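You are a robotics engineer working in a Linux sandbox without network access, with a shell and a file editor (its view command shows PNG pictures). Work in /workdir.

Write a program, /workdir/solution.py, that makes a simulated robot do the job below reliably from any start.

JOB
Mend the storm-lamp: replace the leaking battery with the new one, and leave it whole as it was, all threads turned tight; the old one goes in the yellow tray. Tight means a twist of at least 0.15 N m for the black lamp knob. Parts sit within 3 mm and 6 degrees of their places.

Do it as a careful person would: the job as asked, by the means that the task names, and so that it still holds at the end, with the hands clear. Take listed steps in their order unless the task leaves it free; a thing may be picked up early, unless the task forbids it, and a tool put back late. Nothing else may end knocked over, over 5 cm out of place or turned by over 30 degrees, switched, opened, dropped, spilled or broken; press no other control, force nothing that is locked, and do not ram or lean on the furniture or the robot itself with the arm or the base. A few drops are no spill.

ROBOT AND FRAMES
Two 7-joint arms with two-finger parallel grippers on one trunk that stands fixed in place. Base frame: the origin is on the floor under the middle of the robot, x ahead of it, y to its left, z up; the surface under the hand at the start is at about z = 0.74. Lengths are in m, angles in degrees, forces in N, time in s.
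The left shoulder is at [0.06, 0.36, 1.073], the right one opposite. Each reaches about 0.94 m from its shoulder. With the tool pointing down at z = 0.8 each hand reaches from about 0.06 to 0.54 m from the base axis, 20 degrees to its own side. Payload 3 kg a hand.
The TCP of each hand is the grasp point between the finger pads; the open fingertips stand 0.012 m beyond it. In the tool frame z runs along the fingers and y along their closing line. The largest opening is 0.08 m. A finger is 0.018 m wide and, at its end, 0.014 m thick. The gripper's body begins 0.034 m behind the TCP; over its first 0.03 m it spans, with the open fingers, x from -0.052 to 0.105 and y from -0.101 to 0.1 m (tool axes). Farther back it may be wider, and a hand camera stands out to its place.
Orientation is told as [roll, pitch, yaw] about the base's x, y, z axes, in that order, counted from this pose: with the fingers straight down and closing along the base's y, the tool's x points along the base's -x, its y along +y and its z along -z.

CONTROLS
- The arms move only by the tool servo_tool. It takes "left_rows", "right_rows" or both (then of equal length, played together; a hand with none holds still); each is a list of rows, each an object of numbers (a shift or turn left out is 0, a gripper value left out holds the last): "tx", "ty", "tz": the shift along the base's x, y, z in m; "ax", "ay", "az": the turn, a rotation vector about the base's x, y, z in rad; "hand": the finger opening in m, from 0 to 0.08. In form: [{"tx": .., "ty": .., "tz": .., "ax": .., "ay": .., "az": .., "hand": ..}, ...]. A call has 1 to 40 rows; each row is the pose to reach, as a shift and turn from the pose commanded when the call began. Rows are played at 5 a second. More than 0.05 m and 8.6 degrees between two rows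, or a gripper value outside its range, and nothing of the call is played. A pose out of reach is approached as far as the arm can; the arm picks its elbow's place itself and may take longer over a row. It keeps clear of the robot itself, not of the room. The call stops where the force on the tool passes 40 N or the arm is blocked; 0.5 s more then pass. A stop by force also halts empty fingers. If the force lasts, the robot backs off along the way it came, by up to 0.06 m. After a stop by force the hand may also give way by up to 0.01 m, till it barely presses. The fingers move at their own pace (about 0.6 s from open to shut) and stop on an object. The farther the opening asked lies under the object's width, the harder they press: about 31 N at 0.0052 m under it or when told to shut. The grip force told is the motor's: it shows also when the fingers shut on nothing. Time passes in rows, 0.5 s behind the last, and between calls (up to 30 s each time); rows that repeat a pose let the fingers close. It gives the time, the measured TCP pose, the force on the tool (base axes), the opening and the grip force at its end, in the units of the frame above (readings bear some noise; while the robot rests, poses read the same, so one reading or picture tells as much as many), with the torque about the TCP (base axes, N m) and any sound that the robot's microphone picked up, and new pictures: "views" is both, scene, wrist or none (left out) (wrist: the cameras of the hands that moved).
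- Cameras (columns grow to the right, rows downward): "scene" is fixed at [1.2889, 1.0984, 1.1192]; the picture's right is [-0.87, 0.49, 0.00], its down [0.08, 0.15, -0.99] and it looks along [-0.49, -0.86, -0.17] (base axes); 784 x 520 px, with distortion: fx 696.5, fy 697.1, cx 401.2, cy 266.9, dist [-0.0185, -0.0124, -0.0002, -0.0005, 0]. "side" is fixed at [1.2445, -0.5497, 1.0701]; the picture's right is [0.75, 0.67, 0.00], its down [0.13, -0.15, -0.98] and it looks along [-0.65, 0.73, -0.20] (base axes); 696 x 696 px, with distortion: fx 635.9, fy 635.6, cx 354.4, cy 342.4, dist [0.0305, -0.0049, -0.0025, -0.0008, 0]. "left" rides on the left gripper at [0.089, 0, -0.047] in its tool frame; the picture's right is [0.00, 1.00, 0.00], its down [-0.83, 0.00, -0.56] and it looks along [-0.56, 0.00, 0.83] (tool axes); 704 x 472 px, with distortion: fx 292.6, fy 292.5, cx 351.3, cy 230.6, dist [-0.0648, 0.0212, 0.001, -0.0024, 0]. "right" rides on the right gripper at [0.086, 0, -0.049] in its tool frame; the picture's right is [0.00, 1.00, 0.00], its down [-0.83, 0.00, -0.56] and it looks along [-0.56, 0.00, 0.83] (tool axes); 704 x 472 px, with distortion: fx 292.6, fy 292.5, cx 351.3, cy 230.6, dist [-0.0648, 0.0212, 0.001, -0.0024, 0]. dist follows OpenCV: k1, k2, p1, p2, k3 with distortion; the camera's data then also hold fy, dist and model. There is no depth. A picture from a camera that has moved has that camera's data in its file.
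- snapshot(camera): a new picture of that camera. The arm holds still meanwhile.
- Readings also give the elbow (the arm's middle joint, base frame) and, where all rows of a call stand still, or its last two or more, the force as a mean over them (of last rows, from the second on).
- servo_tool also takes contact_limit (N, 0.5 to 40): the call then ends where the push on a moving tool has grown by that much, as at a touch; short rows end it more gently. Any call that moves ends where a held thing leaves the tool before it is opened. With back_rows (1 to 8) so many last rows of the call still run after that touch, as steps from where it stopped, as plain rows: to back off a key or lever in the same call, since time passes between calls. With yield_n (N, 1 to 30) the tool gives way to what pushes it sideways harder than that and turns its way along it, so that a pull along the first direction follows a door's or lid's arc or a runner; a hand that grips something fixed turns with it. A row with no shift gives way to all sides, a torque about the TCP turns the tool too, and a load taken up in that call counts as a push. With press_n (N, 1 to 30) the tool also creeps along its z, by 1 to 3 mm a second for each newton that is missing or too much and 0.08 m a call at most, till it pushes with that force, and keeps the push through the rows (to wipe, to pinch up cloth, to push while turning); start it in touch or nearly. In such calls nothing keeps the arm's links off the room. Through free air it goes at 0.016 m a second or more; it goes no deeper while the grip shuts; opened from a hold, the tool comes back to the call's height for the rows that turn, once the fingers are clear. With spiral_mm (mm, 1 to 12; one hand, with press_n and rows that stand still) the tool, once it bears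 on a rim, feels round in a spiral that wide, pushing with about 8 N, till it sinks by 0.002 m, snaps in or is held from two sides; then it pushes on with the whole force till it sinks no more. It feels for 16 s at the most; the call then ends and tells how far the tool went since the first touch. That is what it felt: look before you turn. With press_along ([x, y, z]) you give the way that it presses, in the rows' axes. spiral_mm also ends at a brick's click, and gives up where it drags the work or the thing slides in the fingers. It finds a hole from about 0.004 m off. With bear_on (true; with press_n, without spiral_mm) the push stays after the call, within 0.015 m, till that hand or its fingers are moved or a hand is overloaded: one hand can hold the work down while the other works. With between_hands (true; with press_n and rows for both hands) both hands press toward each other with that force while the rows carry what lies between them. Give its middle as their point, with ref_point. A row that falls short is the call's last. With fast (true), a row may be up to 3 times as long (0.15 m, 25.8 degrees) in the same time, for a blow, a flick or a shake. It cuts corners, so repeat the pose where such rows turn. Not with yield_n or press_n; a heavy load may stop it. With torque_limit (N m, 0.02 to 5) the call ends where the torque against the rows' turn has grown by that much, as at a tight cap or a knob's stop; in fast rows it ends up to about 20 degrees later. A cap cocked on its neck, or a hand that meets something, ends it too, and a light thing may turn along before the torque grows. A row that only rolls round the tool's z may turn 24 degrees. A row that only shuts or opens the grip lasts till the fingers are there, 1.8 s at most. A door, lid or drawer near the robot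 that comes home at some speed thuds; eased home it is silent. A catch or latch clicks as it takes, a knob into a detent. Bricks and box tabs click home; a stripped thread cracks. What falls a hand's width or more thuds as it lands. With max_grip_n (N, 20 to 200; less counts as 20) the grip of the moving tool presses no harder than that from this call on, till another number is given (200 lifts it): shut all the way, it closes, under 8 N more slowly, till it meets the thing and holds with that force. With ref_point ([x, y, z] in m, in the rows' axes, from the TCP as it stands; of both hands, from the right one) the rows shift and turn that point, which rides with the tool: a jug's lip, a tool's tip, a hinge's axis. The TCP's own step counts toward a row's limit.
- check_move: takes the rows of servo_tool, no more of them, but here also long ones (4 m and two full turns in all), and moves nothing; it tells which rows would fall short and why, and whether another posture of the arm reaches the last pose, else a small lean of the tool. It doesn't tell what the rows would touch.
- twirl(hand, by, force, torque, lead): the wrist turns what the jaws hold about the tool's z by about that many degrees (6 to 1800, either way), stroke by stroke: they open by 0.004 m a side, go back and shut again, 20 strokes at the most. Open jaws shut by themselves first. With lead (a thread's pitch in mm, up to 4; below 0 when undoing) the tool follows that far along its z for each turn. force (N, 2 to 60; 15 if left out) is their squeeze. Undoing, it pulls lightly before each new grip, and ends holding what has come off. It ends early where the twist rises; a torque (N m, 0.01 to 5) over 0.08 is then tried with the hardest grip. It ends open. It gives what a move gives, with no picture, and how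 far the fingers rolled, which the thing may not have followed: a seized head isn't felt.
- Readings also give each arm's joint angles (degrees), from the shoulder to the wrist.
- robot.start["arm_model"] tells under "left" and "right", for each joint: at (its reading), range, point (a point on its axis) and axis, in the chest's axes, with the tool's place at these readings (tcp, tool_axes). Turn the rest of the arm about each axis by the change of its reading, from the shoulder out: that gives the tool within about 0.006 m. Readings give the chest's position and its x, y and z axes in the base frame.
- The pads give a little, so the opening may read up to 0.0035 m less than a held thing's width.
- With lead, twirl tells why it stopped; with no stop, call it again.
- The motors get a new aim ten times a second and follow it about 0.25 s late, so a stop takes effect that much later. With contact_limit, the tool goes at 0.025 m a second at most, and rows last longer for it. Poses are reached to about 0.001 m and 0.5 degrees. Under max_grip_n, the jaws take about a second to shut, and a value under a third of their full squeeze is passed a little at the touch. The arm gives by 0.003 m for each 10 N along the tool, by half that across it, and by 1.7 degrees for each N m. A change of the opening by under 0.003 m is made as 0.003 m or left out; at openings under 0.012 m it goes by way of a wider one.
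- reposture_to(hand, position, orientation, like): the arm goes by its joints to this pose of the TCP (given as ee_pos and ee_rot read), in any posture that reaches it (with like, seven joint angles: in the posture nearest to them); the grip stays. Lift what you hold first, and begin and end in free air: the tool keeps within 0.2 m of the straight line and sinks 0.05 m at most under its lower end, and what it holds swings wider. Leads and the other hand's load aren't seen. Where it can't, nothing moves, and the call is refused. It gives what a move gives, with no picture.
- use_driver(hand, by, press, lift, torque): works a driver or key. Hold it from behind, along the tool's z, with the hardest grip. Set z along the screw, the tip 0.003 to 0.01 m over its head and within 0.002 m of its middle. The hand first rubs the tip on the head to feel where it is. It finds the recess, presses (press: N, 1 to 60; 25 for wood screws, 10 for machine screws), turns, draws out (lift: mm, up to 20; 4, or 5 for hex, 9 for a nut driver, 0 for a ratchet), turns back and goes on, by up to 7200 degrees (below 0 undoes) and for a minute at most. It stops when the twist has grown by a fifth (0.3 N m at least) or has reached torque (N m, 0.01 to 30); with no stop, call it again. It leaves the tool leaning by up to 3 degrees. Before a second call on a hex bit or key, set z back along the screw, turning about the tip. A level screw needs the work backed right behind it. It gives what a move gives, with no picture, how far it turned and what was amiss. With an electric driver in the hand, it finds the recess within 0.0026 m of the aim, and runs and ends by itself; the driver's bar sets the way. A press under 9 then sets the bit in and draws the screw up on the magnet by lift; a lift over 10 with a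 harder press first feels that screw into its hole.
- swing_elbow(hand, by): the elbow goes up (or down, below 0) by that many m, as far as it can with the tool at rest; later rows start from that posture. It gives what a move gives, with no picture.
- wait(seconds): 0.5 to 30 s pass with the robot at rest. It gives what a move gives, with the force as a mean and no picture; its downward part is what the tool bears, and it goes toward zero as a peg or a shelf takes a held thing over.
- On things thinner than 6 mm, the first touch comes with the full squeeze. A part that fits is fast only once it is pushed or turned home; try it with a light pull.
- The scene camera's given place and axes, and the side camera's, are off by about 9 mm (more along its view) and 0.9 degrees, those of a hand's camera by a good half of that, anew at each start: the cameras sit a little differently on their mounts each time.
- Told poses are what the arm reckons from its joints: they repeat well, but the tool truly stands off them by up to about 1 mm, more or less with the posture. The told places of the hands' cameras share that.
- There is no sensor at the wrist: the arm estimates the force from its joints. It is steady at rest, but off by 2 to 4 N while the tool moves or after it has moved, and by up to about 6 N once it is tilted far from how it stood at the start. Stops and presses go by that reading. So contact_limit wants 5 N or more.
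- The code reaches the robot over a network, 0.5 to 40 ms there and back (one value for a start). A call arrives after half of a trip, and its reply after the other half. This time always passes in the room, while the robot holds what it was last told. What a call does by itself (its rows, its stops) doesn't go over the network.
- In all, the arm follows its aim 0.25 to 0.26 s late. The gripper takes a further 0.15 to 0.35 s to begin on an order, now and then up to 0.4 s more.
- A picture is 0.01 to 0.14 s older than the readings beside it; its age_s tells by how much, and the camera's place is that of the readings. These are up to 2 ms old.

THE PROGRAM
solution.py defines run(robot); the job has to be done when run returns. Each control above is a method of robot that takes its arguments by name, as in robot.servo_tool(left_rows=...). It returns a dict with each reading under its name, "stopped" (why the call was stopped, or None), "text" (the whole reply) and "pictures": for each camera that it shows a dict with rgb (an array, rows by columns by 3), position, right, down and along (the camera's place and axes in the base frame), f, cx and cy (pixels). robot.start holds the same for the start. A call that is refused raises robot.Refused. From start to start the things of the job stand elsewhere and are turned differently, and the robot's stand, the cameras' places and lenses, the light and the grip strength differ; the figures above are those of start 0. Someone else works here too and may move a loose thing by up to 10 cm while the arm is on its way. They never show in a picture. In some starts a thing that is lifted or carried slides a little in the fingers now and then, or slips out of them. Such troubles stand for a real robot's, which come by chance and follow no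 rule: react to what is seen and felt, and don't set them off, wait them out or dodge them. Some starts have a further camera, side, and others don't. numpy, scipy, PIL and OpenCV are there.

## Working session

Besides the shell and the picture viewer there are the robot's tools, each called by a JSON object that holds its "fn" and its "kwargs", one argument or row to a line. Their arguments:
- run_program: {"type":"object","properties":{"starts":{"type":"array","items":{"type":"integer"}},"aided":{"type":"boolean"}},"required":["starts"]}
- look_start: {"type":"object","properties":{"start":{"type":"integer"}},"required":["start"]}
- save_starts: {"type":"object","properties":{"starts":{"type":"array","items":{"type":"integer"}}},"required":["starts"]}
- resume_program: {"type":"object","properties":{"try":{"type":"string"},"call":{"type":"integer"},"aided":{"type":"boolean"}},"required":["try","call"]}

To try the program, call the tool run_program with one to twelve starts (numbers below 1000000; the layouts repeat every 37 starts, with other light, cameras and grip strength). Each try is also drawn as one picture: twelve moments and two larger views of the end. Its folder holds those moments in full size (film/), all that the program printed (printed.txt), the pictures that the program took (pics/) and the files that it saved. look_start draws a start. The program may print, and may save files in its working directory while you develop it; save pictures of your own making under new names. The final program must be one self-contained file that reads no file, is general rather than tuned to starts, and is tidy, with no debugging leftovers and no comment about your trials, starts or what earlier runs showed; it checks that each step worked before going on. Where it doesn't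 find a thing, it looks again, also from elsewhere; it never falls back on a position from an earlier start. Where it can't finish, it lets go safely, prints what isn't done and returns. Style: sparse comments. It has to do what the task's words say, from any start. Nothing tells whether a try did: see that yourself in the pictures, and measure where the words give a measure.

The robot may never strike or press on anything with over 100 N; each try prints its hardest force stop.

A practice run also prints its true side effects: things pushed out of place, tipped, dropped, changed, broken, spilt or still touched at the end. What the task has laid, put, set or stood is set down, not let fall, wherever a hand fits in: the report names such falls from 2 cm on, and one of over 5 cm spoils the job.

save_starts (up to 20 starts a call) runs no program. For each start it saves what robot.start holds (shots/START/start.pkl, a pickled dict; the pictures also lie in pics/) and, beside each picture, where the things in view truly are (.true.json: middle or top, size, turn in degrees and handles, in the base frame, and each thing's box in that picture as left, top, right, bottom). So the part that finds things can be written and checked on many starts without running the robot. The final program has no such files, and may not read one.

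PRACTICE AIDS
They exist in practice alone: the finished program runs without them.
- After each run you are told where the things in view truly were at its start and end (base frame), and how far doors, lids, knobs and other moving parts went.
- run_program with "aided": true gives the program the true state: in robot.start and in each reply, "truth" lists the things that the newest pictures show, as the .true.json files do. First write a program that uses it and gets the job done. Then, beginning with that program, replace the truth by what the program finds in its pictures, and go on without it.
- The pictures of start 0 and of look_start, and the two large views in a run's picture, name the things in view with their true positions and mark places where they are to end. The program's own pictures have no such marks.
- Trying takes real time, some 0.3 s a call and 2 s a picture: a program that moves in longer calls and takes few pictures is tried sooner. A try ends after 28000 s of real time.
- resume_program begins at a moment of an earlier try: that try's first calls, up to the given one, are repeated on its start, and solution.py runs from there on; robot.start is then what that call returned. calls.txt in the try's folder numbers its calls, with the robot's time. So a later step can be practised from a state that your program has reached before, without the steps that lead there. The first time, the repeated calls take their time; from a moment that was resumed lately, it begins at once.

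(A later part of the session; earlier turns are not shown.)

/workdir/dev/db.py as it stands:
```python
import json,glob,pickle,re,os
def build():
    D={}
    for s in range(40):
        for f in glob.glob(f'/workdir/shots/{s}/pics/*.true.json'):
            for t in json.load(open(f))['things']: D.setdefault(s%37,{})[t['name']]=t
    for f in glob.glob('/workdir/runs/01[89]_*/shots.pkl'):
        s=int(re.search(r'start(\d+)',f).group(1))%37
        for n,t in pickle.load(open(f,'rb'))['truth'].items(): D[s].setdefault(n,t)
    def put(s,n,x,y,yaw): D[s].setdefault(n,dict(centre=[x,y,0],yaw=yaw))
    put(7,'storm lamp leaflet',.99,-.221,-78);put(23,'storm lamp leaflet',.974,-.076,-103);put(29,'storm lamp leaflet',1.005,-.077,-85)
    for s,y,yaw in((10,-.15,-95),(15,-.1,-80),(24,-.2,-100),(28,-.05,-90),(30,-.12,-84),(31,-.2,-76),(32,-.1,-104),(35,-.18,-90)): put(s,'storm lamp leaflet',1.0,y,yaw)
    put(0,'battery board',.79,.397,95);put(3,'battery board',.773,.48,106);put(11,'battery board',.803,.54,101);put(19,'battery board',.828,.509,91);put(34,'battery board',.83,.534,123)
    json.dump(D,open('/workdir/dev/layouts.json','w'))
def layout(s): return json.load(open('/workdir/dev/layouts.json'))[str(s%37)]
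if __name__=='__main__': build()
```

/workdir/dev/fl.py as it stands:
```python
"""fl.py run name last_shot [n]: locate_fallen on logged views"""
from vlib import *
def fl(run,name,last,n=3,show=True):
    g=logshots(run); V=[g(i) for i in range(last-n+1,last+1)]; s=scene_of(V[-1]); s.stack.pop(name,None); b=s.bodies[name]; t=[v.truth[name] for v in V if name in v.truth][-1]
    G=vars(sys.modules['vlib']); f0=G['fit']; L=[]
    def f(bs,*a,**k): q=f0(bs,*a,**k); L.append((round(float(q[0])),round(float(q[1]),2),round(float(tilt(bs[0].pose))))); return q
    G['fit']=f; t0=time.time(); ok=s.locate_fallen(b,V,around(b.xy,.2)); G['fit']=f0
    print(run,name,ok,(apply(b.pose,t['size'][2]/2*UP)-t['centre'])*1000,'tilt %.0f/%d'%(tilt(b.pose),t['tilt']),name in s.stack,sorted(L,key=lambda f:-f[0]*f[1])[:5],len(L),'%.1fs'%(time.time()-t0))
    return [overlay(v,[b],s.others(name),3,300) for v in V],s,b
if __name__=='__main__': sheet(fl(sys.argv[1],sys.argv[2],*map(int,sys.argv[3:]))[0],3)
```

```bash
cd /workdir/dev; cat vlib.py; cat h_log.py; cat drops.py; cat fl2.py
```

```text
import sys,pickle,glob,re,time,os; sys.path[:0]=['/workdir','/workdir/dev']
src=''.join(open(f).read() for f in sorted(glob.glob('/workdir/src/*.py'))); exec(compile(src,'src','exec'))
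from db import layout
np.set_printoptions(precision=2,suppress=True,linewidth=200)
class FakeArm:
    def __init__(s,side): s.side=side; s.mount=np.eye(4); s.doubt=0.006
def load(run):
    d=pickle.load(open(f'/workdir/runs/{run}/shots.pkl','rb')); arms={s:FakeArm(s) for s in ('left','right')}; V=[]
    for sh in d['shots']:
        if sh['side'] not in arms: continue
        a=arms[sh['side']]; a.pose=sh['T']; a.opening=sh['opening']; v=View(sh['pic'],a); v.tag=sh['tag']; v.raw=sh['pic']['rgb']; v.shot=sh; V.append(v)
    return V,arms,layout(int(re.search(r'start(\d+)',run).group(1)))
def lamp(T,names=('housing','globe','hood','knob')): return [Body('base',T)]+[Body(n,T@SEATS[n]) for n in names]
def overlay(v,bodies,scene=(),scale=2,crop=None,gamma=0.7,fingers=False):
    im=(255*(v.raw[...,::-1]/255.)**gamma).astype(np.uint8); im=cv2.resize(im,None,fx=scale,fy=scale,interpolation=cv2.INTER_CUBIC); allp=[]
    if fingers:
        u,w=np.meshgrid(np.arange(0,704,4.),np.arange(0,472,4.)); n=cv2.undistortPoints(np.stack([u,w],-1).reshape(-1,1,2),np.array([[v.focal[0],0,v.centre[0]],[0,v.focal[1],v.centre[1]],[0,0,1]]),np.array(v.lens))[:,0]
        P=apply(v.camera,np.column_stack([n,np.ones(len(n))])*0.3); h=~v.clear(P,[])
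        for a,b in zip(u.ravel()[h],w.ravel()[h]): cv2.circle(im,(int(a*scale),int(b*scale)),1,(255,200,0),-1)
    for b in bodies:
        f=v.edges(b,[o for o in list(bodies)+list(scene) if o is not b],2)
        if not f: continue
        uv=v.project(f[0])[0]; m=(f[4]*np.exp(-0.5*(f[3]/0.8)**2)).sum(1); allp.append(uv)
        for p,k in zip(uv,m): cv2.circle(im,tuple(int(x) for x in ((p+0.5)*scale-0.5)*16),int(16*max(1,scale/2.5)),(0,255,0) if k>0.3 else (255,0,255),-1,cv2.LINE_AA,4)
    if crop:
        if allp:
            p=np.vstack(allp); c=(p.min(0)+p.max(0))/2*scale; h=max(np.ptp(p,axis=0).max()*scale/2*1.2,40)
        else: c=np.array([352,236])*scale; h=236*scale
        M=np.array([[crop/2/h,0,crop/2-c[0]*crop/2/h],[0,crop/2/h,crop/2-c[1]*crop/2/h]]); im=cv2.warpAffine(im,M,(crop,crop))
    return im
def sheet(ims,cols,out='/workdir/dev/m.png'):
    ims=list(ims)
    while len(ims)%cols: ims.append(np.zeros_like(ims[0]))
    cv2.imwrite(out,np.vstack([np.hstack(ims[i:i+cols]) for i in range(0,len(ims),cols)]))
RUNS=sorted(os.path.basename(os.path.dirname(f)) for f in glob.glob('/workdir/runs/01[89]_*/shots.pkl'))
NAMES={'storm lamp base':'base','red lamp housing':'housing','frosted lamp globe':'globe','red lamp hood':'hood','black lamp knob':'knob','leaking battery':'old battery','new battery':'new battery','yellow tray':'tray','storm lamp leaflet':'leaflet','battery board':'board'}
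def old7(names,arm=None):
    arm=arm or FakeArm('right'); V=[]
    for n in names:
        d=pickle.load(open(f'/workdir/dev/all/{n}.pkl','rb')); st=d['state']
        arm.pose=pose(st['right_ee_pos'],Rotation.from_euler('xyz',st['right_ee_rot'],degrees=True).as_matrix()@DOWN); arm.opening=st['right_opening']
        v=View(d['pic'],arm); v.raw=d['pic']['rgb']; v.tag=n; v.truth={NAMES[t['name']]:t for t in d['truth'] if t['name'] in NAMES}; V.append(v)
    return V,arm
def true_body(n,t): return Body(n,upright(t['centre'][0],t['centre'][1],t['yaw'],t['foot_top_z'][0]))
def logshots(run):
    d=pickle.load(open(f'/workdir/runs/{run}/log.pkl','rb'))['shots']
    def get(i):
        sh=d[i]; a=FakeArm(sh['side']); a.doubt=.002; a.mount=sh['mount']; a.pose=sh['T']; a.opening=sh['opening']; p=dict(sh['pic']); p['rgb']=cv2.imdecode(p['rgb'],1)
        v=View(p,a); v.raw=p['rgb']; v.shot=sh; v.bodies={n:Body(n,T) for n,T in sh['bodies'].items()}; v.truth=sh['truth']; return v
    get.n=len(d); get.d=d; return get
def scene_of(v):
    s=Scene.__new__(Scene); World.__init__(s); s.floor=TABLE; s.bodies={n:Body(n,b.pose) for n,b in v.bodies.items()}; st=v.shot['stack']
    s.stack=dict(st) if isinstance(st,dict) else {n:inverse(s.bodies['base'].pose)@s.bodies[n].pose for n in st if n in s.bodies}; return s


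# ======== dev harness
import pickle, sys, time, traceback
np.set_printoptions(precision=1, suppress=True, linewidth=200)
NAMES={'storm lamp base':'base','red lamp housing':'housing','frosted lamp globe':'globe','red lamp hood':'hood','black lamp knob':'knob','leaking battery':'old battery','new battery':'new battery','yellow tray':'tray','storm lamp leaflet':'leaflet','battery board':'board'}
LOG=dict(shots=[],truth={},t=0,n=0)
OUT=open('log.txt','w'); _print=print
def say(*a): _print(f"[{LOG['n']} {LOG['t']:.0f}s]",*a,file=OUT,flush=True)
def tell(*a): say(*a); _print(f"[{LOG['n']} {LOG['t']:.0f}s]",*a)
def print(*a): tell(str(a[0])[:110 if 'Stopped' in a[0] else 17])
def callers(k=3):
    f=sys._getframe(2); out=[]
    while f and len(out)<k:
        if not f.f_code.co_name.startswith(('<','w_','call')): out.append(f.f_code.co_name)
        f=f.f_back
    return '<'.join(out)
class Spy:
    def __init__(s,r): s.r=r; s.Refused=r.Refused; s.start=r.start
    def __getattr__(s,name):
        def call(**k):
            try: r=getattr(s.r,name)(**k)
            except s.r.Refused as e: say('REFUSED',name,callers(4),e); raise
            LOG['n']+=1
            LOG['t']=r.get('t',LOG['t'])
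            if name=='snapshot': LOG['truth']={NAMES[t['name']]:t for t in r.get('truth') or [] if t['name'] in NAMES}; LOG['pic']=r['pictures'][k['camera']]
            else:
                ex=[x for x in r['text'].split('\n') if x.strip() and not x.startswith(('t:','left_','right_','chest')) and 'joints allow' not in x and not x.startswith('stops so far')]
                side=k.get('hand') or ('left' if 'left_rows' in k else 'right')
                ex=[x[-110:] for x in ex if not x.startswith('stopped in row')]
                if r['stopped'] or ex or ('press_n' in k and r['stopped']): say(callers(4).replace('servo<',''),(r['stopped'] or '').replace('stopped in ','').replace('the force on the tool changed by as much as was asked','CONTACT').replace('the torque grew by the amount asked','TORQUE').split(';')[0][:80],ex,r[side+'_ee_pos'],r[side+'_ee_rot'],'F',r[side+'_force'],'Tz',r[side+'_wrist_torque'][2],'o',r[side+'_opening'],r[side+'_joint angles'] if ex else '')
                if any('lean' in x for x in ex): tell('LEANT',ex[0])
            return r
        return call
def off(b):
    t=LOG['truth'].get(b.name)
    if b.name=='base' and t and 'pocket' in SEATS_NOW(): return f"base {(apply(b.pose,t['size'][2]/2*UP)-t['centre'])*1000} pocket yaw {wrap(heading(b.pose@SEATS_NOW()['pocket'])-t['yaw']):.0f}"
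    if not t: return f'{b.name} ?'
    return f"{b.name} {(apply(b.pose,t['size'][2]/2*UP)-t['centre'])*1000} yaw {wrap(heading(b.pose)-t['yaw']):.0f} tilt {tilt(b.pose):.1f}/{t['tilt']}"
SEATS_NOW=lambda:LOG['job'].scene.stack
def wrap_method(cls,name):
    def deco(f):
        old=getattr(cls,name); setattr(cls,name,lambda *a,**k:f(old,*a,**k))
    return deco
@wrap_method(Job,'take_stock')
def w_stock(old,j): LOG['job']=j; old(j)
@wrap_method(Arm,'look')
def w_look(old,a):
    v=old(a); p=dict(LOG['pic']); p['rgb']=cv2.imencode('.png',np.asarray(p['rgb']))[1]
    LOG['shots'].append(dict(pic=p,n=LOG['n'],tag=callers(3),side=a.side,T=a.pose,opening=a.opening,mount=a.mount,held=a.held and a.held.name,bodies={n:b.pose for n,b in a.world.bodies.items()},stack=dict(a.world.stack),truth=LOG['truth']))
    return v
FITS=[]; _fit=fit
def fit(*a,**k):
    q=_fit(*a,**k); FITS.append((round(float(q[0])),round(float(q[1]),2))); return q
@wrap_method(Scene,'locate')
def w_locate(old,s,b,views,*a):
    FITS.clear(); T=b.pose; t0=time.process_time(); r=old(s,b,views,*a)
    if 'knob_lift' not in callers(1) or not r: say('#%d'%(len(LOG['shots'])-1),callers(2),'' if r else 'NOT FOUND',f'moved {apart(T,b.pose)*1000:.1f}',off(b),max(FITS,default=0))
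    return r
@wrap_method(Scene,'confirm')
def w_confirm(old,s,b,v):
    FITS.clear(); T=b.pose; r=old(s,b,v); say('#%d'%(len(LOG['shots'])-1),'confirm',r,f'moved {apart(T,b.pose)*1000:.1f}',off(b),FITS); return r
@wrap_method(Scene,'check_hold')
def w_hold(old,s,a,v):
    FITS.clear(); H=a.in_hand; r=old(s,a,v); D=inverse(H)@a.in_hand
    (tell if r>.004 else say)('#%d'%(len(LOG['shots'])-1),'hold',D[:3,3]*1000,np.degrees(rotvec(D[:3,:3])),off(a.held),FITS); return r
@wrap_method(Scene,'lamp_rise')
def w_rise(old,s,v,l):
    FITS.clear(); r=old(s,v,l); say('lamp_rise %.1f'%(r*1000),FITS); return r
@wrap_method(Scene,'knob_lift')
def w_lift(old,s,v):
    r=old(s,v); k,b=LOG['truth'].get('knob'),LOG['truth'].get('base'); say('lift %.2f'%(r*1000),k and (k['centre'][2],k['yaw']),b and (b['yaw'],b['tilt'])); return r
@wrap_method(Job,'twist_home')
def w_twist(old,j,sw,loose):
    a=j.scene.arm; log=[]; r0=a.roll; idle=np.median(loose)
    def roll(*x,**k): r=r0(*x,**k); log.append('%.2f'%(a.torque[2]-idle)+'.'*(x[0]>-5)); return r
    a.roll=roll; r=old(j,sw,loose); del a.roll; say('twist',r,'idle %.2f'%idle,' '.join(log),'z',a.pose[2,3])
    if r: tell('tight',' '.join(log[-7:]))
    return r
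@wrap_method(Scene,'locate_fallen')
def w_fallen(old,s,b,views,area):
    FITS.clear(); t0=time.process_time(); r=old(s,b,views,area); tell('#%d'%(len(LOG['shots'])-1),'fallen',r,len(views),off(b),b.name in s.stack,sorted(FITS,key=lambda f:-f[0]*f[1])[:1],'cpu %d'%(time.process_time()-t0)); return r
@wrap_method(Handler,'plan')
def w_plan(old,j,a,name,grips,*r,**k):
    t0=time.process_time(); g,h,t=old(j,a,name,grips,*r,**k); c=lambda p:round(float(j.effort(a,name,p,g)-p.cost),2)
    say('plan',a.side,name,'lean %d/%d'%(lean_of(g.pose),lean_of(h.pose@g.pose)),'sweep',h.sweep,c(h),t and (c(t),'tilt %d'%tilt(t.pose)),'cpu %d'%(time.process_time()-t0)); return g,h,t
_init=Trouble.__init__
def w_trouble(s,text,body=None): _init(s,text,body); tell('TROUBLE',LOG.get('title'),':',text,'<',callers(4)[:0],LOG['job'].scene.arm.pose[:3,3].round(2).tolist())
Trouble.__init__=w_trouble
@wrap_method(Job,'give_up')
def w_give(old,j): traceback.print_exc(file=OUT); old(j)
@wrap_method(Scene,'find_pocket')
def w_pocket(old,s,v):
    FITS.clear(); r=old(s,v); say('pocket',r,FITS,r and off(s.bodies['old battery'])); return r
@wrap_method(Arm,'grasp')
def w_grasp(old,a,w,*r):
    ok=old(a,w,*r)
    if not ok or 'wind_back' not in callers(1): say('grasp',ok,a.opening,w)
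    return ok
@wrap_method(Handler,'lower')
def w_lower(old,j,p):
    old(j,p); a=j.scene.arm; say('lowered',a.held.name,(a.held.pose[:3,3]-p.pose[:3,3])*1000,'F',a.force,'at',p.pose[:2,3].round(3).tolist())
STATES={}
def freeze(j):
    s=j.scene
    return pickle.dumps(dict(scene={k:v for k,v in vars(s).items() if k not in('bodies','arms','arm','stack')},stack=dict(s.stack),bodies={n:b.pose for n,b in j.things.items()},near=j.near and j.near.side,arm=s.arm.side,arms=[dict(mount=a.mount,doubt=a.doubt,held_width=a.held_width) for a in s.arms],reserved=j.reserved))
def thaw(j,blob):
    d=pickle.loads(blob); vars(j.scene).update(d['scene']); j.things.update({n:Body(n,T) for n,T in d['bodies'].items()}); j.reserved=d['reserved']; j.stack.clear(); j.stack.update(d['stack'])
    for a,s in zip(j.scene.arms,d['arms']):
        vars(a).update(s)
        if a.side==d['near']: j.near=a
        if a.side==d['arm']: j.scene.arm=a
RESUME=None
@wrap_method(Job,'steps')
def w_steps(old,j):
    LOG['job']=j; steps=list(old(j)); first=0
    if RESUME:
        import base64,zlib; first=RESUME[0]; thaw(j,zlib.decompress(base64.b64decode(RESUME[1])))
    def logged(i,title,step):
        def go():
            if i not in STATES: STATES[i]=(LOG['n'],title,freeze(j))
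            say('==',title); LOG['title']=title; return step()
        return go
    return [(t,logged(i,t,s)) for i,(t,s) in enumerate(steps) if i>=first]
_run=run
def run(robot):
    t0=time.process_time()
    try: _run(Spy(robot))
    except Exception as e: traceback.print_exc(file=OUT); tell('FAIL',LOG.get('title'),repr(e)); ERR=e
    else: ERR=None
    tell('end cpu',round(time.process_time()-t0)); pickle.dump(dict(shots=LOG['shots'],states=STATES),open('log.pkl','wb'))
"""resting poses (in the base's frame, pocket along +x) of a battery dropped over the pocket; own crude model"""
import mujoco,numpy as np,pickle
from scipy.spatial.transform import Rotation
ring=''.join(f'<geom type="box" size=".0015 .007 .0035" pos="{.0487*np.cos(a)} {.0487*np.sin(a)} .0295" euler="0 0 {np.degrees(a)}"/>' for a in np.arange(24)*np.pi/12)
walls=''.join(f'<geom type="box" size=".00075 .022 .004" pos="{.024+s*.0143} 0 .03"/><geom type="box" size=".015 .00075 .004" pos=".024 {s*.0213} .03"/>' for s in (1,-1))
m=mujoco.MjModel.from_xml_string(f'''<mujoco><option timestep=".0005" cone="elliptic"/><default><geom friction=".6" solref=".004 .6"/></default><worldbody><geom type="plane" size="1 1 1"/>
<geom type="cylinder" size=".0587 .009" pos="0 0 .009"/><geom type="cylinder" size=".055 .013" pos="0 0 .013"/><geom type="cylinder" size=".003 .091" pos="0 0 .091"/>{ring}{walls}
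<body><freejoint/><geom type="box" size=".013 .02 .017" pos="0 0 .017" mass=".06"/></body></worldbody></mujoco>''')
d=mujoco.MjData(m); rng=np.random.default_rng(0); out=[]
for k in range(300):
    mujoco.mj_resetData(m,d); d.qpos[:3]=[.024+abs(rng.normal(0,.002)),rng.normal(0,.003),.026+rng.uniform(.012,.07)]
    d.qpos[3:]=Rotation.from_rotvec(rng.normal(0,.1,3)).as_quat()[[3,0,1,2]]; d.qvel[:]=np.r_[rng.normal(0,.03,3),rng.normal(0,4,3)]
    mujoco.mj_step(m,d,3000); T=np.eye(4); T[:3,:3]=d.xmat[1].reshape(3,3); T[:3,3]=d.xpos[1]; out.append(T)
out=np.array(out); pickle.dump(out,open('/tmp/drops.pkl','wb'))
mid=out[:,:3,3]+.017*out[:,:3,2]; on=np.hypot(*mid[:,:2].T)<.06; t=np.degrees(np.arccos(np.clip(out[:,2,2],-1,1)))
print('on base',on.mean(),'seated',(on&(t<3)&(mid[:,2]<.045)).mean(),np.histogram(t[on],range(0,181,10))[0],np.histogram(t[~on],range(0,181,10))[0])
from fl import *
g=logshots('036_start62'); V=[g(i) for i in (44,45,46)]; s=scene_of(V[-1]); t=V[-1].truth['old battery']; print(t, s.bodies['base'].xy, V[-1].truth['base'])
mid=pose(.017*UP); res=[]
for ax in circle(8):
    b=Body('old battery',pose(t['centre'],rotmat(np.radians(18)*ax)@rot('z',t['yaw']))@inverse(mid)); q=fit([b],V,s.others('old battery'),ROCKING,6); res.append((q[0]*q[1],q,b)); print(np.round(q,2),tilt(b.pose).round(),(apply(b.pose,.017*UP)-t['centre'])*1000)
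b=max(res,key=lambda r:r[0])[2]
sheet([overlay(v,[b],s.others('old battery'),4,400) for v in V],3)
```

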